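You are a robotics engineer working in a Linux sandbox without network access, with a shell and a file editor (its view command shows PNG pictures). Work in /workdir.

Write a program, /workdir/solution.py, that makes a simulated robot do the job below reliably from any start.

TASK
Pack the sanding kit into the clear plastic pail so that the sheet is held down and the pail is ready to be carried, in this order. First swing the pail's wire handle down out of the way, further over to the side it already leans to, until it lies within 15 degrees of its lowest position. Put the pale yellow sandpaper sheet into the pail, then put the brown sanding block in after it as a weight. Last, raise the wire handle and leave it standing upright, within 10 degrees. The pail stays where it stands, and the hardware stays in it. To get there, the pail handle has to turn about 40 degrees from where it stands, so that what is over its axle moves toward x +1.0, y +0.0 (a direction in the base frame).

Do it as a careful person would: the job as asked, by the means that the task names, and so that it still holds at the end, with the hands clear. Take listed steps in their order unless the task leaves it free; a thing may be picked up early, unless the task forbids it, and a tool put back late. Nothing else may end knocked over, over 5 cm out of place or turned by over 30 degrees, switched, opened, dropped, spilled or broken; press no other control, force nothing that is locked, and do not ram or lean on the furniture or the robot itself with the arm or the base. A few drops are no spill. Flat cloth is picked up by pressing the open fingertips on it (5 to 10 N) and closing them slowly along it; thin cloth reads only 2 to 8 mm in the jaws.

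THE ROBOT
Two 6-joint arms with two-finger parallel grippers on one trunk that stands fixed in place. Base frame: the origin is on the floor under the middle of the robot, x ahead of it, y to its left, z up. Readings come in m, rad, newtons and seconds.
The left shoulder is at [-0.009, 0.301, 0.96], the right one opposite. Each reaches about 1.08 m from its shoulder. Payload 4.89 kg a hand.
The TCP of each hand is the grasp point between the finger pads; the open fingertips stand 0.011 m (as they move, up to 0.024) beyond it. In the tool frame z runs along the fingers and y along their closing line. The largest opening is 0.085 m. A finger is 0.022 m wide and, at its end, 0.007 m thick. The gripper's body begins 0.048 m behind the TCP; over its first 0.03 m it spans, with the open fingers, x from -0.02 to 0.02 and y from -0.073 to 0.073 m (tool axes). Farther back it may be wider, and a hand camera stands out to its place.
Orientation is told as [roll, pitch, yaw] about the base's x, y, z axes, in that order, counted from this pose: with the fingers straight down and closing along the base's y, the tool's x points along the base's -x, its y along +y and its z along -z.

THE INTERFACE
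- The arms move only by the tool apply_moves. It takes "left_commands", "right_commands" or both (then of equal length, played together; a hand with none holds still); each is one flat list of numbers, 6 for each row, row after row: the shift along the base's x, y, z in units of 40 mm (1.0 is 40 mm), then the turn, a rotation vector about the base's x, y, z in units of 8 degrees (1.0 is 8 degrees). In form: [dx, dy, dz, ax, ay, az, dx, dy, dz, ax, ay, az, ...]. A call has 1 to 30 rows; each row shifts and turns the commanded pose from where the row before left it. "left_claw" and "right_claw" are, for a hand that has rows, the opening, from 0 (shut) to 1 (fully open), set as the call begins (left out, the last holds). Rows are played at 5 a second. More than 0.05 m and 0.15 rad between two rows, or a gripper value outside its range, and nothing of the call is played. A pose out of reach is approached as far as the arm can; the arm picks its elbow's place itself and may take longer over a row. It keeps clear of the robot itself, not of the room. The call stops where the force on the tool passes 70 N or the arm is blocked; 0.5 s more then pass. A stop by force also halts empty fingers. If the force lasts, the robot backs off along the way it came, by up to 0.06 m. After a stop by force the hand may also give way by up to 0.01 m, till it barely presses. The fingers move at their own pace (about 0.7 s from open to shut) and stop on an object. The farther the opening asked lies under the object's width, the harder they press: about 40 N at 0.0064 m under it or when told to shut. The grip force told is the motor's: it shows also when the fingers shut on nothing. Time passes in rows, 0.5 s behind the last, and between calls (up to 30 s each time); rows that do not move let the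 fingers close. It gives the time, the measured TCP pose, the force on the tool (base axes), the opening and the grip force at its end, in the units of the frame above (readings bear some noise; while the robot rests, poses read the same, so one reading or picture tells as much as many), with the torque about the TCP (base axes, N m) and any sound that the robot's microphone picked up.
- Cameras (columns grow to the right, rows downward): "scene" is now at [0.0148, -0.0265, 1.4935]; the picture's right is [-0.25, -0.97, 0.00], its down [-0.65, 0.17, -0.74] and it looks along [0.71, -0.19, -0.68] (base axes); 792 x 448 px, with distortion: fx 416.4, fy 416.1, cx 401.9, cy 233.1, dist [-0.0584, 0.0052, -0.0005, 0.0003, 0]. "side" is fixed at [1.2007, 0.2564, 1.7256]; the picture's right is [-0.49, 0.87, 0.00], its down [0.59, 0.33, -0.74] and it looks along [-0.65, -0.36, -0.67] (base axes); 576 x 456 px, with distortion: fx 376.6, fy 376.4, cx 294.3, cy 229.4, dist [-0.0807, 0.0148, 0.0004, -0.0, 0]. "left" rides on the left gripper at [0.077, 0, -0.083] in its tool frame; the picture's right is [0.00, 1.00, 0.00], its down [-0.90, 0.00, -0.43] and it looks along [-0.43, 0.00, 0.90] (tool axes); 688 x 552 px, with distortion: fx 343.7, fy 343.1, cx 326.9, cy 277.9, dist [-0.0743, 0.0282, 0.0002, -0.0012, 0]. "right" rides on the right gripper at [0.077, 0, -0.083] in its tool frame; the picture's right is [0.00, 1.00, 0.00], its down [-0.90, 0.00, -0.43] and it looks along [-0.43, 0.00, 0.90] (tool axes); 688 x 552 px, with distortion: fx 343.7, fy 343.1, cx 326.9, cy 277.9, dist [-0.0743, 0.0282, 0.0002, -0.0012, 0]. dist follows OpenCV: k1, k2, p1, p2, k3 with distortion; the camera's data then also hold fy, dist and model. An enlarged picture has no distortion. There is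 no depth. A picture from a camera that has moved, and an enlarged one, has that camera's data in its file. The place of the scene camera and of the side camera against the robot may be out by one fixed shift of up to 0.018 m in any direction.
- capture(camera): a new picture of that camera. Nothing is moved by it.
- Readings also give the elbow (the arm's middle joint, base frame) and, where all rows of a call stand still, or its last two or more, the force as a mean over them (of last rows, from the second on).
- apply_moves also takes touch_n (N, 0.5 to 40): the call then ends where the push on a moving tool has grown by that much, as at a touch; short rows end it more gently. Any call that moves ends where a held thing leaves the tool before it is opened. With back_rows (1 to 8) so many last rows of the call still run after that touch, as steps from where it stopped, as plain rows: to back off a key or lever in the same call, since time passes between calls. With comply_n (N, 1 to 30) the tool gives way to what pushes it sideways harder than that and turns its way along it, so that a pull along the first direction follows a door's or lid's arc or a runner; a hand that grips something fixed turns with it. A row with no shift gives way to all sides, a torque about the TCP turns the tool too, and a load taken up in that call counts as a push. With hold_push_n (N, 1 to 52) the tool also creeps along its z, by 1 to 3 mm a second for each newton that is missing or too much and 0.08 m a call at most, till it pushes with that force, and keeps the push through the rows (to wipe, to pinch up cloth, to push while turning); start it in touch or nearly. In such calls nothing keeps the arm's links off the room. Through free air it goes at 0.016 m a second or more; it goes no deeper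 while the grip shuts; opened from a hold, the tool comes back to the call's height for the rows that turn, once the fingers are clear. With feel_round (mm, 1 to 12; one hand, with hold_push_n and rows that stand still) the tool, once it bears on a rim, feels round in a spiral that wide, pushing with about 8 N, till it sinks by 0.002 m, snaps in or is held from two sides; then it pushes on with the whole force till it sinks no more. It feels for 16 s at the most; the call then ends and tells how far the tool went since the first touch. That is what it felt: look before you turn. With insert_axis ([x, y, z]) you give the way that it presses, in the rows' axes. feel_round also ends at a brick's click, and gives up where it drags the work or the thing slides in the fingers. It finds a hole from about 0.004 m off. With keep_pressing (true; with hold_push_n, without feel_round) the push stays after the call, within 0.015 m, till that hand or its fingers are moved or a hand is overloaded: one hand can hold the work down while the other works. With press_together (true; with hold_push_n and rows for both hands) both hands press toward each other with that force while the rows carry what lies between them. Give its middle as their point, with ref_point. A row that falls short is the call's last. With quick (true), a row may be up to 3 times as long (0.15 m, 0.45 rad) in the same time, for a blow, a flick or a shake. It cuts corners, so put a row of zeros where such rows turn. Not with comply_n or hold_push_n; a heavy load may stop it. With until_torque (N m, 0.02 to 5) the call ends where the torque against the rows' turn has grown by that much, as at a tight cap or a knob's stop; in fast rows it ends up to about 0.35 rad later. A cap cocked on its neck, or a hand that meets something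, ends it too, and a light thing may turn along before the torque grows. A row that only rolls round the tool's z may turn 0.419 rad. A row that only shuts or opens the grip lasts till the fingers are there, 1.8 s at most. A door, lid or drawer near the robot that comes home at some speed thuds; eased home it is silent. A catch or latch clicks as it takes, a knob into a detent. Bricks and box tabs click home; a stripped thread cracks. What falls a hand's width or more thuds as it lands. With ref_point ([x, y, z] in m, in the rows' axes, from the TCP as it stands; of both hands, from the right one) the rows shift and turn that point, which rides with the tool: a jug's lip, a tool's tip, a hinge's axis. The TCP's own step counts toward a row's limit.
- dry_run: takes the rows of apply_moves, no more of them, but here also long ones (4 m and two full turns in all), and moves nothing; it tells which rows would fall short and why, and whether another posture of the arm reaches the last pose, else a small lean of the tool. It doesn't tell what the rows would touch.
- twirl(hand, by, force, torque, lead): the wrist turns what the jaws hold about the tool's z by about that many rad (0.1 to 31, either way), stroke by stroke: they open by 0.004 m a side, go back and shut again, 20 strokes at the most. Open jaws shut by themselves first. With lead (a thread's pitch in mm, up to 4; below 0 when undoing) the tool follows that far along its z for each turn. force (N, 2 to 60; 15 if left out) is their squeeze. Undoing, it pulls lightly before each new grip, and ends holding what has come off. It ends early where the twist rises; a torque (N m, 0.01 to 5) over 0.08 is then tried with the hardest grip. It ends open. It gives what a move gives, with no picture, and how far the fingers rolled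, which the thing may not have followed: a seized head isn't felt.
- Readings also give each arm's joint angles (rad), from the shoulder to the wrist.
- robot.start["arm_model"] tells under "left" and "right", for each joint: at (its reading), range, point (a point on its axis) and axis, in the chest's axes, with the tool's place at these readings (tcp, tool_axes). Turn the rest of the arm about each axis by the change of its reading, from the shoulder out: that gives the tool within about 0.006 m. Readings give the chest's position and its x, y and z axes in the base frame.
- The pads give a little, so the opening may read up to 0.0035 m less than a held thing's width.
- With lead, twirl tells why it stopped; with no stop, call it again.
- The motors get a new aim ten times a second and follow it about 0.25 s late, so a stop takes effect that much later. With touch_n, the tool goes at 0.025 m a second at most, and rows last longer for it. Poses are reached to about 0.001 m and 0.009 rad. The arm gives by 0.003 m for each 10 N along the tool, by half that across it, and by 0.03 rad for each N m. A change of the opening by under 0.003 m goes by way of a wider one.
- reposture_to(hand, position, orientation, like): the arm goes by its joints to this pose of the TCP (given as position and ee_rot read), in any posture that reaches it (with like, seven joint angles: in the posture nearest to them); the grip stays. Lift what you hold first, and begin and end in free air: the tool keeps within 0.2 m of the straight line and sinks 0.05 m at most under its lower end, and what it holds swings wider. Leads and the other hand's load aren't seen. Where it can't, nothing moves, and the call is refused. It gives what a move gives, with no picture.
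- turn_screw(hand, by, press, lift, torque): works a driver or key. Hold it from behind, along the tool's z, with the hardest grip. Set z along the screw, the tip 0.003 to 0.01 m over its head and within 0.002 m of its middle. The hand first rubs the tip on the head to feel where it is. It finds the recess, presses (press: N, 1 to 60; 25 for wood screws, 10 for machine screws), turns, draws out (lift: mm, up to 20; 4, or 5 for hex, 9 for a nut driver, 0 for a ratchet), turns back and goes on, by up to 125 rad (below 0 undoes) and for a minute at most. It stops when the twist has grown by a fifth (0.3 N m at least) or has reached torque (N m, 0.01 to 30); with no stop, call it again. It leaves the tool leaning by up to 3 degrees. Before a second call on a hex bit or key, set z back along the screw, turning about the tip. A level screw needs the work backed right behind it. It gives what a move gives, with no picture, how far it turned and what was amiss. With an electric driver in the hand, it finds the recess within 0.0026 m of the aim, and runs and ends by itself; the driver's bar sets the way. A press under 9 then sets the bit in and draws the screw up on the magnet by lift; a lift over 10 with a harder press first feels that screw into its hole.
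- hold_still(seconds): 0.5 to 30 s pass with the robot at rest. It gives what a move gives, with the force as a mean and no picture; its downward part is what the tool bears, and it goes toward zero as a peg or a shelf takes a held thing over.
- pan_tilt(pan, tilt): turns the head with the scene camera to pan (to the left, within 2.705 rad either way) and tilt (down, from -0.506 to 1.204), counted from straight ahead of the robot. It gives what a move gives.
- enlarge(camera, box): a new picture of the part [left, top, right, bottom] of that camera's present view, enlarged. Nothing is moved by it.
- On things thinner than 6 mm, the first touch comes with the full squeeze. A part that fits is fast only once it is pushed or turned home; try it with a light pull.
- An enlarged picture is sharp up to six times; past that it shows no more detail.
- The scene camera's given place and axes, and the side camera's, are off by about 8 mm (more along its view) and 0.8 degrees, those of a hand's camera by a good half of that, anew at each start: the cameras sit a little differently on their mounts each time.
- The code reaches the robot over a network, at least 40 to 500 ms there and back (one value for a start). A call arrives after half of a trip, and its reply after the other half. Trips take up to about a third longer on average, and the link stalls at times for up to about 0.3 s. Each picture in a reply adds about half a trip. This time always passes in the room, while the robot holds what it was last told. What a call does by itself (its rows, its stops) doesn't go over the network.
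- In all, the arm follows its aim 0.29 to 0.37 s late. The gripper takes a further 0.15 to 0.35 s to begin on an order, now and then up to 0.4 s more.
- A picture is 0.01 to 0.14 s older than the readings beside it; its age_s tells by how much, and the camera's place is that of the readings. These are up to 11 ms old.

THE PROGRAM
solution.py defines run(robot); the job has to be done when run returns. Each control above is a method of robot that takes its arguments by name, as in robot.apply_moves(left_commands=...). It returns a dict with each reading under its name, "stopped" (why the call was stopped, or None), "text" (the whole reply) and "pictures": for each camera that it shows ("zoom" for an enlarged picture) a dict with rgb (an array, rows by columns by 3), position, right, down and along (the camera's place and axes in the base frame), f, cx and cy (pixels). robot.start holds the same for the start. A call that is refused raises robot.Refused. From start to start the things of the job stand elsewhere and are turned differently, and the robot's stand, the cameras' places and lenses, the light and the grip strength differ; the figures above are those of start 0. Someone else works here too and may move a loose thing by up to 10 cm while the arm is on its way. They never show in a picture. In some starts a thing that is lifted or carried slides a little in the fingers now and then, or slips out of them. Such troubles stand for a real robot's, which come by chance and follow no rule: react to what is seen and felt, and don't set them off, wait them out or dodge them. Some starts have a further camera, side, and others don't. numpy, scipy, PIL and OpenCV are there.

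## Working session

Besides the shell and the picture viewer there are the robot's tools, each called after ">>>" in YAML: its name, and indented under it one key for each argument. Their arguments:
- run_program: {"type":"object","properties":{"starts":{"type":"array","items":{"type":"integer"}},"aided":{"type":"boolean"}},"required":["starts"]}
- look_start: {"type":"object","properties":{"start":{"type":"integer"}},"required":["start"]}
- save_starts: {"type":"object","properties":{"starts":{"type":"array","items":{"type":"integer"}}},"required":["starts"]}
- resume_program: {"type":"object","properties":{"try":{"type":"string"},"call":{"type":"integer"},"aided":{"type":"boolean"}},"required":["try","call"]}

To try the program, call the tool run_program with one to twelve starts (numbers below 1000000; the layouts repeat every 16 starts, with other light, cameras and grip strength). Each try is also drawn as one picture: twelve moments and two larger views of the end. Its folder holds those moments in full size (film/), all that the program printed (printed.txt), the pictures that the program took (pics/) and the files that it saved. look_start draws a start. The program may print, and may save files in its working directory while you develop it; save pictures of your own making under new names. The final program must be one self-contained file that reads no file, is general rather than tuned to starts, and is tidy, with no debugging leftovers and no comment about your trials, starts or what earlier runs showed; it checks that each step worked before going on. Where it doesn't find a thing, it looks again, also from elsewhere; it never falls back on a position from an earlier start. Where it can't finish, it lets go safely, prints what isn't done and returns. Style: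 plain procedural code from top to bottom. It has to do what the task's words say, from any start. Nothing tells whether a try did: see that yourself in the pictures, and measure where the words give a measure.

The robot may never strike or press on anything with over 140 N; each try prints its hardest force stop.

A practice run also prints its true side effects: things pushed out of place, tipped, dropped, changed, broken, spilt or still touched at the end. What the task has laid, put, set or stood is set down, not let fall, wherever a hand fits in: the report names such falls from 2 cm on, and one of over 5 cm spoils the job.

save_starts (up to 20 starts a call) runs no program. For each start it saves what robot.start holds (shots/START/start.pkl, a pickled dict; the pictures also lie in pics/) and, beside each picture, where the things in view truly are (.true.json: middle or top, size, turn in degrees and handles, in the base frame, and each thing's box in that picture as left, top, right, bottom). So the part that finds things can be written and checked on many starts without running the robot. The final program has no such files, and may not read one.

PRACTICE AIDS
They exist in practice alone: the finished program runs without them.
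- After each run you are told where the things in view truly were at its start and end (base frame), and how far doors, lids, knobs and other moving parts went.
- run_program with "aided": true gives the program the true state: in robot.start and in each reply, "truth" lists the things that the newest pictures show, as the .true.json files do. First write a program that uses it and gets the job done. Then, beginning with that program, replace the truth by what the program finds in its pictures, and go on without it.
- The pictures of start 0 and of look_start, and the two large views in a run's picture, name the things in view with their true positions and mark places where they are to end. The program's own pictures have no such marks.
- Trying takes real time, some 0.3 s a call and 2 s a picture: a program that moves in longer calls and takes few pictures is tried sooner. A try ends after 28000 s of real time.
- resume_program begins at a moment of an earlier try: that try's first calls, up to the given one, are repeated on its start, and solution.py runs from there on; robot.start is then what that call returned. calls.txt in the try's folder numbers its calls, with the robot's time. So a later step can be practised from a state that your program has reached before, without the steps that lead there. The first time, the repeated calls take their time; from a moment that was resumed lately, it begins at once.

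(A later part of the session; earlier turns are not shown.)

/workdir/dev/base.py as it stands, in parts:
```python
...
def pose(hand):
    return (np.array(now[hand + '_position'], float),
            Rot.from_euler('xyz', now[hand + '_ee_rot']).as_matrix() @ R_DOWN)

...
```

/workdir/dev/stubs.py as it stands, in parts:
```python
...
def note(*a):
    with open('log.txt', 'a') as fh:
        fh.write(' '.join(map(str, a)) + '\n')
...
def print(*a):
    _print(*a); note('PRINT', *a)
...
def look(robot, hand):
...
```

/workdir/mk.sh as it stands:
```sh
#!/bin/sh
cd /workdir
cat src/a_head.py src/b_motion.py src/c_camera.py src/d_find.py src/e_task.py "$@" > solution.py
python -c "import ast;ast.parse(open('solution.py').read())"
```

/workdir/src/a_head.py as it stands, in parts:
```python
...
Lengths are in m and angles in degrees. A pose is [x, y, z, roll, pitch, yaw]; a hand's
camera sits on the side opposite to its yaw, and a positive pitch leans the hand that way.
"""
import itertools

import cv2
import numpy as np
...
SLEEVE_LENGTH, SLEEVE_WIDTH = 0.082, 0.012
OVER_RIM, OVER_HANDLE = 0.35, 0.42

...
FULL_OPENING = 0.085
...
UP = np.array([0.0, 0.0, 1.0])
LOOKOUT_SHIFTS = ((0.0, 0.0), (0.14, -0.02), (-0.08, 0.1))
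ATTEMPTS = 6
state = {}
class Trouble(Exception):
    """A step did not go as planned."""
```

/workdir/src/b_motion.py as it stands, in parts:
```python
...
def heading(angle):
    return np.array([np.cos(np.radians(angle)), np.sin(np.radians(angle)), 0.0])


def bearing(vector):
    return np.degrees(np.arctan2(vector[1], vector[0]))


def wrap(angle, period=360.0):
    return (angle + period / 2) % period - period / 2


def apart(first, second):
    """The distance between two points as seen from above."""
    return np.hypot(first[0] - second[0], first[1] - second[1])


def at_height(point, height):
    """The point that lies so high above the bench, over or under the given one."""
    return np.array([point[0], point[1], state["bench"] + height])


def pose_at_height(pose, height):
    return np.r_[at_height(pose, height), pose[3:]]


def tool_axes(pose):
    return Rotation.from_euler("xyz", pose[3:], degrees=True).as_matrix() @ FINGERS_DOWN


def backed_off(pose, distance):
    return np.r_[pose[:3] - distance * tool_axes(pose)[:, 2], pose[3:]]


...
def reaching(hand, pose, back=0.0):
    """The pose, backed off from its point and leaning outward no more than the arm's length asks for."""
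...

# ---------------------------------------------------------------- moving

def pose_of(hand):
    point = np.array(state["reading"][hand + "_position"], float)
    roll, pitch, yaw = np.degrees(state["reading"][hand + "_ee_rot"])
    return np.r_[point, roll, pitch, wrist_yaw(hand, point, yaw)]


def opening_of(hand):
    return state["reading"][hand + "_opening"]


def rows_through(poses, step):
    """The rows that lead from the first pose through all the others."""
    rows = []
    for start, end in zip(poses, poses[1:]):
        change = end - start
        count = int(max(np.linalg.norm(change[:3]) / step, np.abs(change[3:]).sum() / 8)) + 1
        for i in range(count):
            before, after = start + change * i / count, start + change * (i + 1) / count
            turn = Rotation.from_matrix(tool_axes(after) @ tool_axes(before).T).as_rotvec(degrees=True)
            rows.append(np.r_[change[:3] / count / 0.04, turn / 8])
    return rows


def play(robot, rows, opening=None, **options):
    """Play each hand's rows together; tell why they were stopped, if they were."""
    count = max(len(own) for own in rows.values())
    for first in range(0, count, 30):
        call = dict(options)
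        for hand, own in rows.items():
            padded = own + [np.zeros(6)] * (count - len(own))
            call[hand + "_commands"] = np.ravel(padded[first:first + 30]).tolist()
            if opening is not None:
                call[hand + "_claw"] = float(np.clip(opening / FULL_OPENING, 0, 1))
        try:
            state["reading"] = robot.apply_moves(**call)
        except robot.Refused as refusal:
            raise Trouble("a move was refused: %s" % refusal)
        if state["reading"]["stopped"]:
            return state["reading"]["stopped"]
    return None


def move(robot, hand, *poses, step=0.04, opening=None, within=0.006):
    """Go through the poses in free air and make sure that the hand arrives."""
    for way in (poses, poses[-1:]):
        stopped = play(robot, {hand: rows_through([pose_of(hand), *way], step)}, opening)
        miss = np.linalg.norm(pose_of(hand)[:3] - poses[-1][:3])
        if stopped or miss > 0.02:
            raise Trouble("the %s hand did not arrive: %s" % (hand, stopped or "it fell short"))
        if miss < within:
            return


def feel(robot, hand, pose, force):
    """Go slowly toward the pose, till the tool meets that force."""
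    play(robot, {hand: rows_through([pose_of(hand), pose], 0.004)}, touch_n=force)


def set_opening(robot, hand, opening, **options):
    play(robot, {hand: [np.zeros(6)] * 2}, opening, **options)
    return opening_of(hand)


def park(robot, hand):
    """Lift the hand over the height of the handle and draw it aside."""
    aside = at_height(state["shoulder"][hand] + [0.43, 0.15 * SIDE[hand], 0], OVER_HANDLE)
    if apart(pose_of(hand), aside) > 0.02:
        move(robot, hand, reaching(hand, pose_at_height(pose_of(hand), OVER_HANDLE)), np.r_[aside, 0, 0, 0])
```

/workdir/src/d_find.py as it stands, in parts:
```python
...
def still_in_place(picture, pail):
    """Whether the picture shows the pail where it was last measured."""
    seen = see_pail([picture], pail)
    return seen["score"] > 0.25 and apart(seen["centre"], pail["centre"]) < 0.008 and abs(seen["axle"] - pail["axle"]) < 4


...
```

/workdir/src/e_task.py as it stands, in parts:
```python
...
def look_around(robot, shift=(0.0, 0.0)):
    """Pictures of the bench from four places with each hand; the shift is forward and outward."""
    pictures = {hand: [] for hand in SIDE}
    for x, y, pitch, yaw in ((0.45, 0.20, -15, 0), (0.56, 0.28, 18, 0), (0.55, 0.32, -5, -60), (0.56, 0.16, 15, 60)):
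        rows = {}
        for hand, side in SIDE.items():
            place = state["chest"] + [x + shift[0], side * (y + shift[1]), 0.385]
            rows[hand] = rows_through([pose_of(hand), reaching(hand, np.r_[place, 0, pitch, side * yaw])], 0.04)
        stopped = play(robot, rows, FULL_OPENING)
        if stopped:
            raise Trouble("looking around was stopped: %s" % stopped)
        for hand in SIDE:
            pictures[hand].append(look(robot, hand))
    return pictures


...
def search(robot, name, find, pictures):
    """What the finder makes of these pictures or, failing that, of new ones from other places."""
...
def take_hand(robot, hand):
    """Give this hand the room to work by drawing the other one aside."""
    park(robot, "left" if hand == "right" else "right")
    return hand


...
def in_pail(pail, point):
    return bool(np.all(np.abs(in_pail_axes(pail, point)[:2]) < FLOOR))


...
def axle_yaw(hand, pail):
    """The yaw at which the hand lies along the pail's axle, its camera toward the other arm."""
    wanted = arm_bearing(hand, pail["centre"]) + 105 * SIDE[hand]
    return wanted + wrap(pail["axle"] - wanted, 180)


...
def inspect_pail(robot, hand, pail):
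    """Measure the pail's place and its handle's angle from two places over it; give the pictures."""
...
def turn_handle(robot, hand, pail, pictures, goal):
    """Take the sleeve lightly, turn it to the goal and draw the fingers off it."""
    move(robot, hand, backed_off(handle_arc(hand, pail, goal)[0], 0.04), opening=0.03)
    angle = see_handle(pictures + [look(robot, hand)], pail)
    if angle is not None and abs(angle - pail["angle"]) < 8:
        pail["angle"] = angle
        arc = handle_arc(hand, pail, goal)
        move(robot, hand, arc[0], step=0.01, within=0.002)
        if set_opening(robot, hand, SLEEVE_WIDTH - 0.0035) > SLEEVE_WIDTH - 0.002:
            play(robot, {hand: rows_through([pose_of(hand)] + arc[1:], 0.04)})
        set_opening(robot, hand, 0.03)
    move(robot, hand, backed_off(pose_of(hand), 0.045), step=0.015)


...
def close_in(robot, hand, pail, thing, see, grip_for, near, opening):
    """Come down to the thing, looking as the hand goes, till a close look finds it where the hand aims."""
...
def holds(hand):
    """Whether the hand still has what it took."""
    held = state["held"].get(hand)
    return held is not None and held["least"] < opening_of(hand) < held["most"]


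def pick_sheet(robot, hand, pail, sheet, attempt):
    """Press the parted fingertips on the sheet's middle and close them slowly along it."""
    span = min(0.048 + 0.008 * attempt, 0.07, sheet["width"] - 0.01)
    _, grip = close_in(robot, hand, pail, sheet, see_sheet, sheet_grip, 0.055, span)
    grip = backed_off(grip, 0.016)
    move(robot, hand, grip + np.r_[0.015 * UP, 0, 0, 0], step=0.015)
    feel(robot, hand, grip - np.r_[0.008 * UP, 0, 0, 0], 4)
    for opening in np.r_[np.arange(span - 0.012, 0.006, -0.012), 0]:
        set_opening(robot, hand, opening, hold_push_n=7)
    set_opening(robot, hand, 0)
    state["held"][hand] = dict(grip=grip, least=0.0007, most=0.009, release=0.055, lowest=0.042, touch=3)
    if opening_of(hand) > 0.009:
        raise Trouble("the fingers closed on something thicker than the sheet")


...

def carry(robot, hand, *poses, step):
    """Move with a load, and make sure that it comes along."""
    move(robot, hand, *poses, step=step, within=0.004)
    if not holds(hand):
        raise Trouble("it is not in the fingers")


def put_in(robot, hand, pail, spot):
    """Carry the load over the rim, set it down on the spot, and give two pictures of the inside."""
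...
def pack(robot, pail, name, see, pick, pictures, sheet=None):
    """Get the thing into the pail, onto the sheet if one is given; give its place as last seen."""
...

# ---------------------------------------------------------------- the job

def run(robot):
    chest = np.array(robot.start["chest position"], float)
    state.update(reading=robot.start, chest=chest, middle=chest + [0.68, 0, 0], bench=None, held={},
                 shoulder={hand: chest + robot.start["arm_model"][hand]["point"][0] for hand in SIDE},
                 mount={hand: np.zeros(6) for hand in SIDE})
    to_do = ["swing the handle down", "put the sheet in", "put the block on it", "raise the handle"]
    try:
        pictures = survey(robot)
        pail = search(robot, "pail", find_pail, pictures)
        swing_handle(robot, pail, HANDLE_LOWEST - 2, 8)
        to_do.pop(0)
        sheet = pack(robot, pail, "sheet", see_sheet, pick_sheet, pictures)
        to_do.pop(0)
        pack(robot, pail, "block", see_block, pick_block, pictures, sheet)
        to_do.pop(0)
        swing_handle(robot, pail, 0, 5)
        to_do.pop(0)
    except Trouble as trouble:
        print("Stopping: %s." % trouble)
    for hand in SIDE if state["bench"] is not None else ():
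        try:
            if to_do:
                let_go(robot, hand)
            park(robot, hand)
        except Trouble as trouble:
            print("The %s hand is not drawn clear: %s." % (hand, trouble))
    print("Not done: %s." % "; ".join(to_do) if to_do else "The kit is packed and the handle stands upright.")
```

View /workdir/m.png

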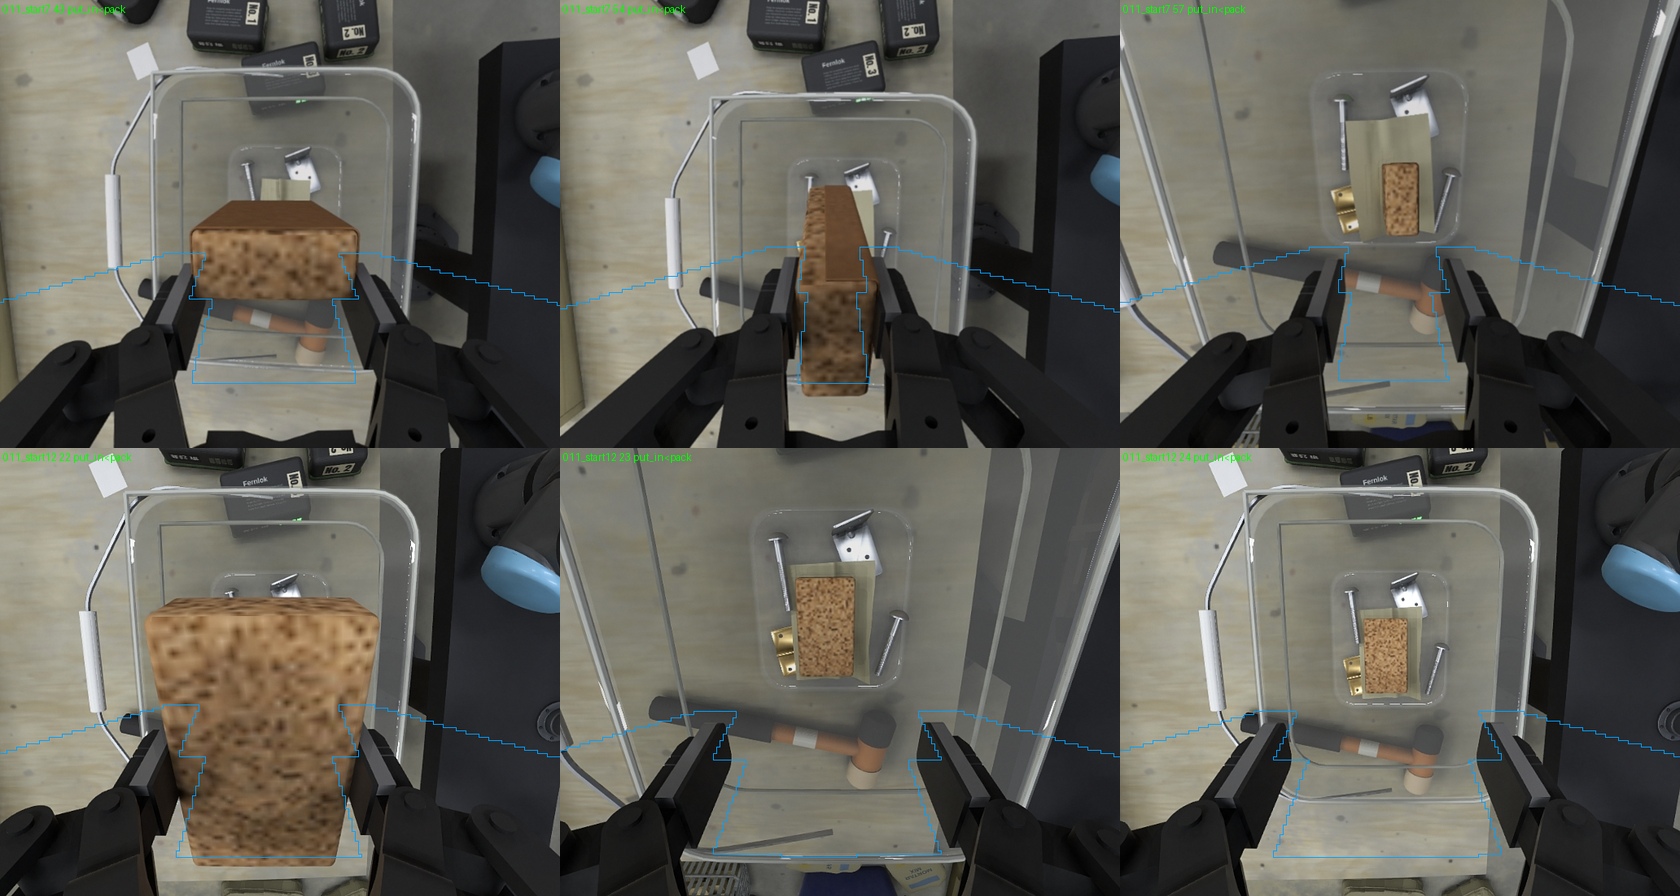

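```bash
cd /workdir; cp -r src src_011; python - <<'E'
def sub(f,a,b):
    s=open(f).read(); assert s.count(a)==1,(f,a,s.count(a)); open(f,'w').write(s.replace(a,b))
a='src/a_head.py'; b='src/b_motion.py'; d='src/d_find.py'; e='src/e_task.py'
sub(a,'camera sits on the side opposite to its yaw, and a positive pitch leans the hand that way.','camera sits on the side opposite to its yaw, and a positive pitch points the fingers that way.')
sub(a,'OVER_RIM, OVER_HANDLE = 0.35, 0.42','OVER_RIM, OVER_HANDLE, FEEL_FROM = 0.36, 0.42, 0.16')
sub(a,'ATTEMPTS = 6','ATTEMPTS = 8')
s=open(b).read()
i=s.index('def rows_through'); j=s.index('def play')
s=s[:i]+'''def rows_through(hand, poses, step):
    """The rows that lead the hand through the poses, leaning on the way where its reach asks for it."""
    way, rows = [pose_of(hand)], []
    for end in poses:
        count = int(max(np.linalg.norm(end[:3] - way[-1][:3]) / step, np.abs(end[3:] - way[-1][3:]).sum() / 8)) + 1
        way += [reaching(hand, pose) for pose in np.linspace(way[-1], end, count + 1)[1:-1]] + [end]
    for before, after in zip(way, way[1:]):
        turn = Rotation.from_matrix(tool_axes(after) @ tool_axes(before).T).as_rotvec(degrees=True)
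        parts = int(np.linalg.norm(turn) / 8.4) + 1
        rows += [np.r_[(after[:3] - before[:3]) / 0.04, turn / 8] / parts] * parts
    return rows


'''+s[j:]
open(b,'w').write(s)
sub(b,'rows_through([pose_of(hand), *way], step)','rows_through(hand, way, step)')
sub(b,'rows_through([pose_of(hand), pose], 0.004)','rows_through(hand, [pose], 0.005)')
sub(e,'rows_through([pose_of(hand), reaching(hand, np.r_[place, 0, pitch, side * yaw])], 0.04)','rows_through(hand, [reaching(hand, np.r_[place, 0, pitch, side * yaw])], 0.04)')
sub(e,'rows_through([pose_of(hand)] + arc[1:], 0.04)','rows_through(hand, arc[1:], 0.04)')
s=open(e).read()
i=s.index('def pick_sheet'); j=s.index('# ---------------------------------------------------------------- the job')
s=s[:i]+'''def pick_sheet(robot, hand, pail, sheet):
    """Press the parted fingertips on the sheet's middle, close them slowly along it and lift it."""
    for span in np.minimum([0.048, 0.06, 0.07], sheet["width"] - 0.01):
        sheet, grip = close_in(robot, hand, pail, sheet, see_sheet, sheet_grip, 0.055, span)
        touch = backed_off(grip, 0.016)
        move(robot, hand, touch + np.r_[0.015 * UP, 0, 0, 0], step=0.015)
        feel(robot, hand, touch - np.r_[0.008 * UP, 0, 0, 0], 4)
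        for opening in np.r_[np.arange(span - 0.012, 0.006, -0.012), 0]:
            set_opening(robot, hand, opening, hold_push_n=7)
        if set_opening(robot, hand, 0) > 0.009:
            raise Trouble("the fingers closed on something thicker than the sheet")
        state["held"][hand] = dict(grip=touch, least=0.0007, most=0.009, release=0.055, lowest=0.042, touch=3)
        move(robot, hand, reaching(hand, touch, 0.055), step=0.02)
        if holds(hand):
            return
    raise Trouble("the sheet did not come up with the fingers")


def pick_block(robot, hand, pail, block):
    """Take the block across its width, as near to its middle as the fingers find room, and lift it."""
    block, middle = close_in(robot, hand, pail, block, see_block, block_grip, 0.04, FULL_OPENING)
    length, width, tall = block["size"]
    for along, spare in itertools.product((0, 0.25, -0.25), (0.023, 0.01)):
        grip = middle + np.r_[along * length * heading(block["yaw"]), 0, 0, 0]
        move(robot, hand, reaching(hand, grip, 0.04), step=0.015, opening=width + spare, within=0.002)
        feel(robot, hand, grip, 5)
        if pose_of(hand)[2] < grip[2] + 0.012:
            set_opening(robot, hand, width - 0.012)
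            state["held"][hand] = dict(grip=grip, least=width - 0.008, most=width + 0.012, release=width + 0.014,
                                       lowest=tall - 0.008, touch=5)
            return carry(robot, hand, reaching(hand, grip, 0.055), step=0.02)
        move(robot, hand, reaching(hand, grip, 0.04), step=0.015)
    raise Trouble("the fingers find no room beside the block")


# ---------------------------------------------------------------- putting in

def shaft(hand, pail, spot, heights):
    """Poses over a spot, counted from the pail's middle, as near to it as the walls allow."""
    yaw = axle_yaw(hand, pail)
    axes = np.c_[heading(yaw), heading(yaw + 90)]
    point = pail["centre"] + axes @ np.clip(spot @ axes, [0.018, -0.008], [0.028, 0.008])
    return [reaching(hand, np.r_[at_height(point, height), 0, np.interp(height, [0.22, OVER_RIM], [0, 15]), yaw])
            for height in heights]


def put_in(robot, hand, pail, spot):
    """Carry the load over the rim, set it down on the spot, and give two pictures of the inside."""
    held, here = state["held"][hand], pose_of(hand)
    clear = raised(hand, held["grip"], OVER_RIM)
    if apart(here, pail["centre"]) > 0.29:
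        beside = at_height(pail["centre"], OVER_RIM - 0.02) + 0.29 * heading(bearing(here[:3] - pail["centre"]))
        clear = reaching(hand, np.r_[beside, 0, 0, (here[5] + axle_yaw(hand, pail)) / 2])
    carry(robot, hand, clear, *shaft(hand, pail, spot, [OVER_RIM]), step=0.035)
    if not still_in_place(look(robot, hand), pail):
        inspect_pail(robot, hand, pail)
        carry(robot, hand, *shaft(hand, pail, spot, [OVER_RIM]), step=0.035)
    carry(robot, hand, *shaft(hand, pail, spot, [0.28, 0.22, FEEL_FROM]), step=0.025)
    feel(robot, hand, *shaft(hand, pail, spot, [held["lowest"]]), held["touch"])
    if not holds(hand) or pose_of(hand)[2] > state["bench"] + held["lowest"] + 0.055:
        raise Trouble("it did not come all the way down in the fingers")
    set_opening(robot, hand, held["release"])
    del state["held"][hand]
    pictures = []
    for heights in ([0.1, 0.22, 0.26], [OVER_RIM]):
        move(robot, hand, *shaft(hand, pail, spot, heights), step=0.025)
        pictures.append(look(robot, hand))
    return pictures


def put_back(robot, hand):
    """Lower the load to where it was taken from."""
    grip = state["held"][hand]["grip"]
    if apart(pose_of(hand), grip) > 0.06:
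        carry(robot, hand, reaching(hand, pose_at_height(pose_of(hand), OVER_RIM)), step=0.025)
        carry(robot, hand, raised(hand, grip, OVER_RIM), raised(hand, grip, FEEL_FROM), step=0.035)
    feel(robot, hand, grip, 4)


def let_go(robot, hand):
    """Put back what the hand still holds, part its fingers and lift it clear."""
    try:
        if holds(hand):
            put_back(robot, hand)
    except Trouble:
        if holds(hand):
            raise
    state["held"].pop(hand, None)
    set_opening(robot, hand, min(opening_of(hand) + 0.014, FULL_OPENING))
    if pose_of(hand)[2] < state["bench"] + 0.3:
        move(robot, hand, raised(hand, pose_of(hand), OVER_RIM), step=0.025)


def hand_for(pail, thing):
    """The hand on whose side of the pail the thing lies; inside the pail, the one that worked last."""
    if in_pail(pail, thing["centre"]):
        return state["hand"]
    aside = wrap(bearing(thing["centre"] - state["chest"]) - bearing(pail["centre"] - state["chest"]))
    return "left" if aside > 0 else "right"


def transfer(robot, pail, thing, pick, spot):
    """Set the thing down in the pail; tell whether that went as planned, and give pictures of the inside."""
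    hand = take_hand(robot, hand_for(pail, thing))
    try:
        pick(robot, hand, pail, thing)
        return True, put_in(robot, hand, pail, spot)
    except Trouble as trouble:
        print("Looking again: %s." % trouble)
        let_go(robot, hand)
        move(robot, hand, reaching(hand, pose_at_height(pose_of(hand), OVER_HANDLE)))
        return False, inspect_pail(robot, hand, pail)


def pack_sheet(robot, pail, pictures):
    """Get the sheet into the pail, and give its place there, counted from the pail's middle."""
    for _ in range(ATTEMPTS):
        sheet = search(robot, "sheet", partial(agreed_on, see_sheet), pictures)
        if in_pail(pail, sheet["centre"]):
            return sheet["centre"] - pail["centre"]
        _, pictures = transfer(robot, pail, sheet, pick_sheet, np.zeros(3))
    raise Trouble("the sheet could not be put in")


def pack_block(robot, pail, pictures, spot):
    """Set the block on the sheet. One that fell there is set down anew, if the fingers can get at it."""
    set_down, tries_inside = False, 0
    for _ in range(ATTEMPTS):
        block = search(robot, "block", partial(agreed_on, see_block), pictures)
        inside, off = in_pail(pail, block["centre"]), apart(block["centre"], pail["centre"] + spot)
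        if inside and (set_down and off < 0.045 or tries_inside >= 2 and off < 0.075):
            return
        tries_inside += inside
        set_down, pictures = transfer(robot, pail, block, pick_block, spot)
    raise Trouble("the block could not be put on the sheet")


'''+s[j:]
open(e,'w').write(s)
sub(e,'''        sheet = pack(robot, pail, "sheet", see_sheet, pick_sheet, pictures)
        to_do.pop(0)
        pack(robot, pail, "block", see_block, pick_block, pictures, sheet)
''','''        spot = pack_sheet(robot, pail, pictures)
        to_do.pop(0)
        pack_block(robot, pail, pictures, spot)
''')
sub(e,'''def pick_sheet(robot''','''def carry(robot, hand, *poses, step):
    """Move with a load, and make sure that it comes along."""
    move(robot, hand, *poses, step=step, within=0.004)
    if not holds(hand):
        raise Trouble("the load is not in the fingers")


def pick_sheet(robot''')
sub(e,'''    park(robot, "left" if hand == "right" else "right")
''','''    park(robot, "left" if hand == "right" else "right")
    state["hand"] = hand
''')
sub(b,'''

# ---------------------------------------------------------------- moving
''','''

def raised(hand, pose, height):
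    """The pose drawn back along its fingers to this height over the bench."""
    return reaching(hand, pose, (state["bench"] + height - pose[2]) / max(-tool_axes(pose)[2, 2], 0.7))


# ---------------------------------------------------------------- moving
''')
sub(a,'import itertools\n','import itertools\nfrom functools import partial\n')
E
cat > dev/drop.py <<'E'

# dev only: let the block fall at a chosen place on its first carry
import zlib
DROP = dict(done=False)
_put_in = put_in
def put_in(robot, hand, pail, spot):
    held = state['held'][hand]
    if held['least'] < 0.01 or DROP['done']:
        return _put_in(robot, hand, pail, spot)
    DROP['done'] = True
    rng = np.random.default_rng(zlib.crc32(robot.start['pictures']['left']['rgb'].tobytes()) + SALT)
    here = pose_of(hand)
    beside = at_height(pail["centre"], OVER_RIM - 0.02) + 0.29 * heading(bearing(here[:3] - pail["centre"]))
    clear = reaching(hand, np.r_[beside, 0, 0, (here[5] + axle_yaw(hand, pail)) / 2])
    rows = rows_through(hand, [clear, *shaft(hand, pail, spot, [OVER_RIM])], 0.035)
    first = len(rows_through(hand, [clear], 0.035))
    cut = int(rng.integers(first - 2, len(rows) - 1))
    note('DROP at row', cut, 'of', len(rows), 'beside at', first)
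    play(robot, {hand: rows[:cut]})
    play(robot, {hand: rows[cut:cut + 4]}, FULL_OPENING)
    raise Trouble('dev drop')
SALT = 0
E
./mk.sh dev/stubs.py dev/drop.py
```

```text
(no output)
```

>>> run_program:
  starts: [0,1,2,3,4,5,8,9]
  aided: true

```text
start 0: the program ran to its end; ended at 268 s after 116 calls; force stops 0; side effects: none; picture: runs/012_start0/film.png
truly, at the start (base frame, m): pail handle middle [0.642, -0.247, 1.203], turned to 35.0 degrees (shut -80.0, open 80.0); sandpaper sheet middle [0.94, 0.02, 0.9]; clear pail middle [0.57, -0.245, 1.012], turned 88.0 degrees; sanding block middle [0.635, 0.11, 0.915], turned 176.0 degrees
truly, at the end (base frame, m): pail handle middle [0.578, -0.245, 1.226], turned to 1.3 degrees (shut -80.0, open 80.0); sandpaper sheet middle [0.569, -0.224, 0.908]; clear pail middle [0.576, -0.245, 1.012], turned 89.0 degrees; sanding block middle [0.586, -0.222, 0.926], turned 88.0 degrees; number 2 battery pack middle [0.475, -0.535, 0.925], turned 95.0 degrees; number 3 battery pack middle [0.57, -0.445, 0.925], turned -170.0 degrees; water pump pliers middle [0.574, -0.624, 0.908], turned 170.0 degrees; number 1 battery pack middle [0.65, -0.535, 0.925], turned 172.0 degrees; impact driver direction switch middle [0.536, -0.786, 0.931], slid to 0.0 (shut -0.005, open 0.005)
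truly, parts that move: pail handle turns from -80 (shut) to 80 (open) degrees: 35 at the start, 1.3 to 80 on the way, 1.3 at the end; tape measure lock slides from 0 (shut) to 10 (open) mm: 0 at the start, 0 to 0 on the way, 0 at the end; tape measure hook slides from 0 (shut) to 1000 (open) mm: -0 at the start, -0 to -0 on the way, -0 at the end; impact driver direction switch slides from -5 (shut) to 5 (open) mm: 0 at the start, 0 to 0 on the way, 0 at the end
Looking again: dev drop.
The kit is packed and the handle stands upright.

start 1: the program ran to its end; ended at 254 s after 138 calls; force stops 0; side effects: sanding block was dropped, not set down; sanding block was let fall 31 cm into its place; picture: runs/012_start1/film.png
truly, at the start (base frame, m): pail handle middle [0.642, -0.247, 1.203], turned to 35.0 degrees (shut -80.0, open 80.0); sandpaper sheet middle [0.94, 0.02, 0.9]; clear pail middle [0.57, -0.245, 1.012], turned 88.0 degrees; sanding block middle [0.625, 0.109, 0.915], turned -72.0 degrees
truly, at the end (base frame, m): pail handle middle [0.579, -0.246, 1.226], turned to 1.5 degrees (shut -80.0, open 80.0); sandpaper sheet middle [0.57, -0.228, 0.912]; clear pail middle [0.576, -0.246, 1.012], turned 88.0 degrees; sanding block middle [0.607, -0.205, 0.933], turned 100.0 degrees; number 2 battery pack middle [0.475, -0.535, 0.925], turned 95.0 degrees; number 3 battery pack middle [0.57, -0.445, 0.925], turned -170.0 degrees; water pump pliers middle [0.574, -0.624, 0.908], turned 170.0 degrees; number 1 battery pack middle [0.65, -0.535, 0.925], turned 172.0 degrees; impact driver direction switch middle [0.537, -0.785, 0.931], slid to 0.0 (shut -0.005, open 0.005)
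truly, parts that move: pail handle turns from -80 (shut) to 80 (open) degrees: 35 at the start, 1.5 to 80 on the way, 1.5 at the end; tape measure lock slides from 0 (shut) to 10 (open) mm: 0 at the start, 0 to 0 on the way, 0 at the end; tape measure hook slides from 0 (shut) to 1000 (open) mm: -0 at the start, -0 to -0 on the way, -0 at the end; impact driver direction switch slides from -5 (shut) to 5 (open) mm: 0 at the start, 0 to 0 on the way, 0 at the end
Looking again: dev drop.
Looking again: the left hand has no room to grip.
Looking again: the left hand has no room to grip.
The kit is packed and the handle stands upright.

start 2: the program ran to its end; ended at 205 s after 117 calls; force stops 0; side effects: none; picture: runs/012_start2/film.png
truly, at the start (base frame, m): pail handle middle [0.592, -0.197, 1.203], turned to 35.0 degrees (shut -80.0, open 80.0); sandpaper sheet middle [0.89, 0.07, 0.9]; clear pail middle [0.52, -0.195, 1.012], turned 88.0 degrees; sanding block middle [0.631, 0.137, 0.915], turned 31.0 degrees; angle bracket middle [0.488, -0.254, 0.934], turned 110.0 degrees; number 3 battery pack middle [0.52, -0.395, 0.925], turned -170.0 degrees
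truly, at the end (base frame, m): pail handle middle [0.528, -0.196, 1.226], turned to 2.9 degrees (shut -80.0, open 80.0); sandpaper sheet middle [0.52, -0.177, 0.912]; clear pail middle [0.522, -0.196, 1.012], turned 89.0 degrees; sanding block middle [0.528, -0.174, 0.928], turned 91.0 degrees; number 2 battery pack middle [0.425, -0.485, 0.925], turned 95.0 degrees; water pump pliers middle [0.524, -0.574, 0.908], turned 170.0 degrees; number 1 battery pack middle [0.6, -0.485, 0.925], turned 172.0 degrees; impact driver direction switch middle [0.486, -0.736, 0.931], slid to 0.0 (shut -0.005, open 0.005); impact driver chuck middle [0.545, -0.724, 0.93], turned to 0.0 degrees (shut 0.0, open 360.0); impact driver middle [0.468, -0.756, 0.933], turned -22.0 degrees; impact driver trigger middle [0.495, -0.76, 0.932], slid to -0.0 (shut 0.0, open 0.008); number 3 battery pack middle [0.52, -0.395, 0.925], turned -170.0 degrees
truly, parts that move: pail handle turns from -80 (shut) to 80 (open) degrees: 35 at the start, -0.1 to 80 on the way, 2.9 at the end; tape measure lock slides from 0 (shut) to 10 (open) mm: 0 at the start, 0 to 0 on the way, 0 at the end; tape measure hook slides from 0 (shut) to 1000 (open) mm: -0 at the start, -0 to -0 on the way, -0 at the end; impact driver direction switch slides from -5 (shut) to 5 (open) mm: 0 at the start, 0 to 0 on the way, 0 at the end; impact driver chuck turns from 0 (shut) to 360 (open) degrees: 0 at the start, 0 to 0 on the way, 0 at the end; impact driver trigger slides from 0 (shut) to 8 (open) mm: -0 at the start, -0 to -0 on the way, -0 at the end
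Looking again: dev drop.
The kit is packed and the handle stands upright.

start 3: the program ran to its end; ended at 574 s after 340 calls; force stops 0; side effects: sanding block was dropped, not set down; sanding block was let fall 28 cm into its place; picture: runs/012_start3/film.png
truly, at the start (base frame, m): pail handle middle [0.592, -0.147, 1.203], turned to 35.0 degrees (shut -80.0, open 80.0); sandpaper sheet middle [0.89, 0.12, 0.9]; clear pail middle [0.52, -0.145, 1.012], turned 88.0 degrees; sanding block middle [0.735, 0.19, 0.915], turned -10.0 degrees; angle bracket middle [0.488, -0.204, 0.934], turned 110.0 degrees; coach bolt middle [0.466, -0.103, 0.916], turned 82.0 degrees
truly, at the end (base frame, m): pail handle middle [0.646, -0.148, 1.122], turned to 80.0 degrees (shut -80.0, open 80.0); sandpaper sheet middle [0.52, -0.125, 0.912]; clear pail middle [0.522, -0.144, 1.012], turned 88.0 degrees; sanding block middle [0.688, 0.047, 0.949], turned 39.0 degrees; impact driver direction switch middle [0.487, -0.685, 0.931], slid to 0.0 (shut -0.005, open 0.005); impact driver chuck middle [0.545, -0.674, 0.93], turned to 0.0 degrees (shut 0.0, open 360.0); impact driver middle [0.468, -0.706, 0.933], turned -22.0 degrees; impact driver trigger middle [0.495, -0.71, 0.932], slid to -0.0 (shut 0.0, open 0.008); water pump pliers middle [0.524, -0.524, 0.908], turned 170.0 degrees; number 2 battery pack middle [0.425, -0.435, 0.925], turned 95.0 degrees; number 1 battery pack middle [0.6, -0.435, 0.925], turned 172.0 degrees
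truly, parts that move: pail handle turns from -80 (shut) to 80 (open) degrees: 35 at the start, 35 to 80 on the way, 80 at the end; tape measure lock slides from 0 (shut) to 10 (open) mm: 0 at the start, 0 to 0 on the way, 0 at the end; tape measure hook slides from 0 (shut) to 1000 (open) mm: -0 at the start, -0 to -0 on the way, -0 at the end; impact driver direction switch slides from -5 (shut) to 5 (open) mm: 0 at the start, 0 to 0 on the way, 0 at the end; impact driver chuck turns from 0 (shut) to 360 (open) degrees: 0 at the start, 0 to 0 on the way, 0 at the end; impact driver trigger slides from 0 (shut) to 8 (open) mm: -0 at the start, -0 to -0 on the way, -0 at the end
Looking again: dev drop.
Looking again: it is not where it was.
Looking again: it is not where it was.
Looking again: it is not where it was.
Looking again: it is not where it was.
Looking again: it is not where it was.
Looking again: it is not where it was.
Looking again: it is not where it was.
Stopping: the block could not be put on the sheet.
Not done: put the block on it; raise the handle.

start 4: the program ran to its end; ended at 240 s after 107 calls; force stops 0; side effects: sanding block was dropped, not set down; sanding block was let fall 29 cm into its place; picture: runs/012_start4/film.png
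truly, at the start (base frame, m): pail handle middle [0.592, -0.197, 1.203], turned to 35.0 degrees (shut -80.0, open 80.0); sandpaper sheet middle [0.89, 0.07, 0.9]; clear pail middle [0.52, -0.195, 1.012], turned 88.0 degrees; sanding block middle [0.591, 0.186, 0.915], turned -17.0 degrees; angle bracket middle [0.488, -0.254, 0.934], turned 110.0 degrees; number 3 battery pack middle [0.52, -0.395, 0.925], turned -170.0 degrees
truly, at the end (base frame, m): pail handle middle [0.525, -0.194, 1.226], turned to 0.6 degrees (shut -80.0, open 80.0); sandpaper sheet middle [0.504, -0.201, 0.908]; clear pail middle [0.523, -0.194, 1.012], turned 89.0 degrees; sanding block middle [0.531, -0.185, 0.925], turned 87.0 degrees; number 2 battery pack middle [0.425, -0.485, 0.925], turned 95.0 degrees; water pump pliers middle [0.524, -0.574, 0.908], turned 170.0 degrees; number 1 battery pack middle [0.6, -0.485, 0.925], turned 172.0 degrees; impact driver direction switch middle [0.486, -0.736, 0.931], slid to 0.0 (shut -0.005, open 0.005); impact driver chuck middle [0.545, -0.724, 0.93], turned to 0.0 degrees (shut 0.0, open 360.0); impact driver middle [0.468, -0.756, 0.933], turned -22.0 degrees; impact driver trigger middle [0.495, -0.76, 0.932], slid to -0.0 (shut 0.0, open 0.008); number 3 battery pack middle [0.52, -0.395, 0.925], turned -170.0 degrees
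truly, parts that move: pail handle turns from -80 (shut) to 80 (open) degrees: 35 at the start, 0.6 to 80 on the way, 0.6 at the end; tape measure lock slides from 0 (shut) to 10 (open) mm: 0 at the start, 0 to 0 on the way, 0 at the end; impact driver direction switch slides from -5 (shut) to 5 (open) mm: 0 at the start, 0 to 0 on the way, 0 at the end; impact driver chuck turns from 0 (shut) to 360 (open) degrees: 0 at the start, 0 to 0 on the way, 0 at the end; impact driver trigger slides from 0 (shut) to 8 (open) mm: -0 at the start, -0 to -0 on the way, -0 at the end
Looking again: dev drop.
The kit is packed and the handle stands upright.

start 5: the program ran to its end; ended at 672 s after 369 calls; force stops 0; side effects: sanding block was dropped, not set down; sanding block was let fall 29 cm into its place; picture: runs/012_start5/film.png
truly, at the start (base frame, m): pail handle middle [0.592, -0.197, 1.203], turned to 35.0 degrees (shut -80.0, open 80.0); sandpaper sheet middle [0.89, 0.07, 0.9]; clear pail middle [0.52, -0.195, 1.012], turned 88.0 degrees; sanding block middle [0.617, 0.167, 0.915], turned 78.0 degrees
truly, at the end (base frame, m): pail handle middle [0.648, -0.199, 1.122], turned to 80.0 degrees (shut -80.0, open 80.0); sandpaper sheet middle [0.521, -0.175, 0.914]; clear pail middle [0.523, -0.195, 1.012], turned 88.0 degrees; sanding block middle [0.688, 0.043, 0.915], turned -23.0 degrees; number 2 battery pack middle [0.425, -0.485, 0.925], turned 95.0 degrees; water pump pliers middle [0.524, -0.574, 0.908], turned 170.0 degrees; number 1 battery pack middle [0.6, -0.485, 0.925], turned 172.0 degrees; impact driver direction switch middle [0.487, -0.735, 0.931], slid to 0.0 (shut -0.005, open 0.005); impact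 driver chuck middle [0.545, -0.724, 0.93], turned to 0.0 degrees (shut 0.0, open 360.0); impact driver middle [0.468, -0.756, 0.933], turned -22.0 degrees; impact driver trigger middle [0.495, -0.76, 0.932], slid to -0.0 (shut 0.0, open 0.008); number 3 battery pack middle [0.52, -0.395, 0.925], turned -170.0 degrees
truly, parts that move: pail handle turns from -80 (shut) to 80 (open) degrees: 35 at the start, 35 to 80 on the way, 80 at the end; tape measure lock slides from 0 (shut) to 10 (open) mm: 0 at the start, 0 to 0 on the way, 0 at the end; tape measure hook slides from 0 (shut) to 1000 (open) mm: -0 at the start, -0 to -0 on the way, -0 at the end; impact driver direction switch slides from -5 (shut) to 5 (open) mm: 0 at the start, 0 to 0 on the way, 0 at the end; impact driver chuck turns from 0 (shut) to 360 (open) degrees: 0 at the start, 0 to 0 on the way, 0 at the end; impact driver trigger slides from 0 (shut) to 8 (open) mm: -0 at the start, -0 to -0 on the way, -0 at the end
Looking again: dev drop.
Looking again: it is not where it was.
Looking again: it is not where it was.
Looking again: it is not where it was.
Looking again: it is not where it was.
Looking again: it is not where it was.
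Looking again: it is not where it was.
Looking again: it is not where it was.
Stopping: the block could not be put on the sheet.
Not done: put the block on it; raise the handle.

start 8: the program ran to its end; ended at 200 s after 115 calls; force stops 0; side effects: sanding block on the floor; picture: runs/012_start8/film.png
truly, at the start (base frame, m): pail handle middle [0.592, -0.197, 1.203], turned to 35.0 degrees (shut -80.0, open 80.0); sandpaper sheet middle [0.89, 0.07, 0.9]; clear pail middle [0.52, -0.195, 1.012], turned 88.0 degrees; sanding block middle [0.603, 0.218, 0.915], turned -142.0 degrees
truly, at the end (base frame, m): pail handle middle [0.644, -0.196, 1.122], turned to 80.0 degrees (shut -80.0, open 80.0); sandpaper sheet middle [0.518, -0.177, 0.914]; clear pail middle [0.519, -0.194, 1.012], turned 89.0 degrees; sanding block middle [-0.053, 0.787, 0.015], turned 177.0 degrees; number 2 battery pack middle [0.425, -0.485, 0.925], turned 95.0 degrees; water pump pliers middle [0.524, -0.574, 0.908], turned 170.0 degrees; number 1 battery pack middle [0.6, -0.485, 0.925], turned 172.0 degrees; impact driver direction switch middle [0.487, -0.735, 0.931], slid to 0.0 (shut -0.005, open 0.005); impact driver chuck middle [0.545, -0.724, 0.93], turned to 0.0 degrees (shut 0.0, open 360.0); impact driver middle [0.468, -0.756, 0.933], turned -22.0 degrees; impact driver trigger middle [0.495, -0.76, 0.932], slid to -0.0 (shut 0.0, open 0.008); number 3 battery pack middle [0.52, -0.395, 0.925], turned -170.0 degrees
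truly, parts that move: pail handle turns from -80 (shut) to 80 (open) degrees: 35 at the start, 35 to 80 on the way, 80 at the end; tape measure lock slides from 0 (shut) to 10 (open) mm: 0 at the start, 0 to 0 on the way, 0 at the end; tape measure hook slides from 0 (shut) to 1000 (open) mm: -0 at the start, -0 to -0 on the way, -0 at the end; impact driver direction switch slides from -5 (shut) to 5 (open) mm: 0 at the start, 0 to 0 on the way, 0 at the end; impact driver chuck turns from 0 (shut) to 360 (open) degrees: 0 at the start, 0 to 0 on the way, 0 at the end; impact driver trigger slides from 0 (shut) to 8 (open) mm: -0 at the start, -0 to -0 on the way, -0 at the end
Looking again: dev drop.
Stopping: the block was not found.
Not done: put the block on it; raise the handle.

start 9: the program ran to its end; ended at 265 s after 127 calls; force stops 0; side effects: sanding block was dropped, not set down; sanding block was let fall 28 cm into its place; picture: runs/012_start9/film.png
truly, at the start (base frame, m): pail handle middle [0.592, -0.147, 1.203], turned to 35.0 degrees (shut -80.0, open 80.0); sandpaper sheet middle [0.89, 0.12, 0.9]; clear pail middle [0.52, -0.145, 1.012], turned 88.0 degrees; sanding block middle [0.543, 0.169, 0.915], turned -14.0 degrees
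truly, at the end (base frame, m): pail handle middle [0.645, -0.15, 1.122], turned to 80.0 degrees (shut -80.0, open 80.0); sandpaper sheet middle [0.524, -0.131, 0.915]; clear pail middle [0.521, -0.146, 1.012], turned 88.0 degrees; sanding block middle [0.586, 0.081, 0.931], turned 56.0 degrees; impact driver direction switch middle [0.487, -0.685, 0.931], slid to 0.0 (shut -0.005, open 0.005); impact driver chuck middle [0.545, -0.674, 0.93], turned to 0.0 degrees (shut 0.0, open 360.0); impact driver middle [0.468, -0.706, 0.933], turned -22.0 degrees; impact driver trigger middle [0.495, -0.71, 0.932], slid to -0.0 (shut 0.0, open 0.008); water pump pliers middle [0.524, -0.524, 0.908], turned 170.0 degrees; number 2 battery pack middle [0.425, -0.435, 0.925], turned 95.0 degrees; number 1 battery pack middle [0.6, -0.435, 0.925], turned 172.0 degrees
truly, parts that move: pail handle turns from -80 (shut) to 80 (open) degrees: 35 at the start, 35 to 80 on the way, 80 at the end; tape measure lock slides from 0 (shut) to 10 (open) mm: 0 at the start, 0 to 0 on the way, 0 at the end; impact driver direction switch slides from -5 (shut) to 5 (open) mm: 0 at the start, 0 to 0 on the way, 0 at the end; impact driver chuck turns from 0 (shut) to 360 (open) degrees: 0 at the start, 0 to 0 on the way, 0 at the end; impact driver trigger slides from 0 (shut) to 8 (open) mm: -0 at the start, -0 to -0 on the way, -0 at the end
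Looking again: dev drop.
Looking again: it is not where it was.
Looking again: it is not where it was.
Looking again: it is not where it was.
Looking again: it is not where it was.
Looking again: it is not where it was.
Looking again: it is not where it was.
Looking again: it is not where it was.
Stopping: the block could not be put on the sheet.
Not done: put the block on it; raise the handle.
```

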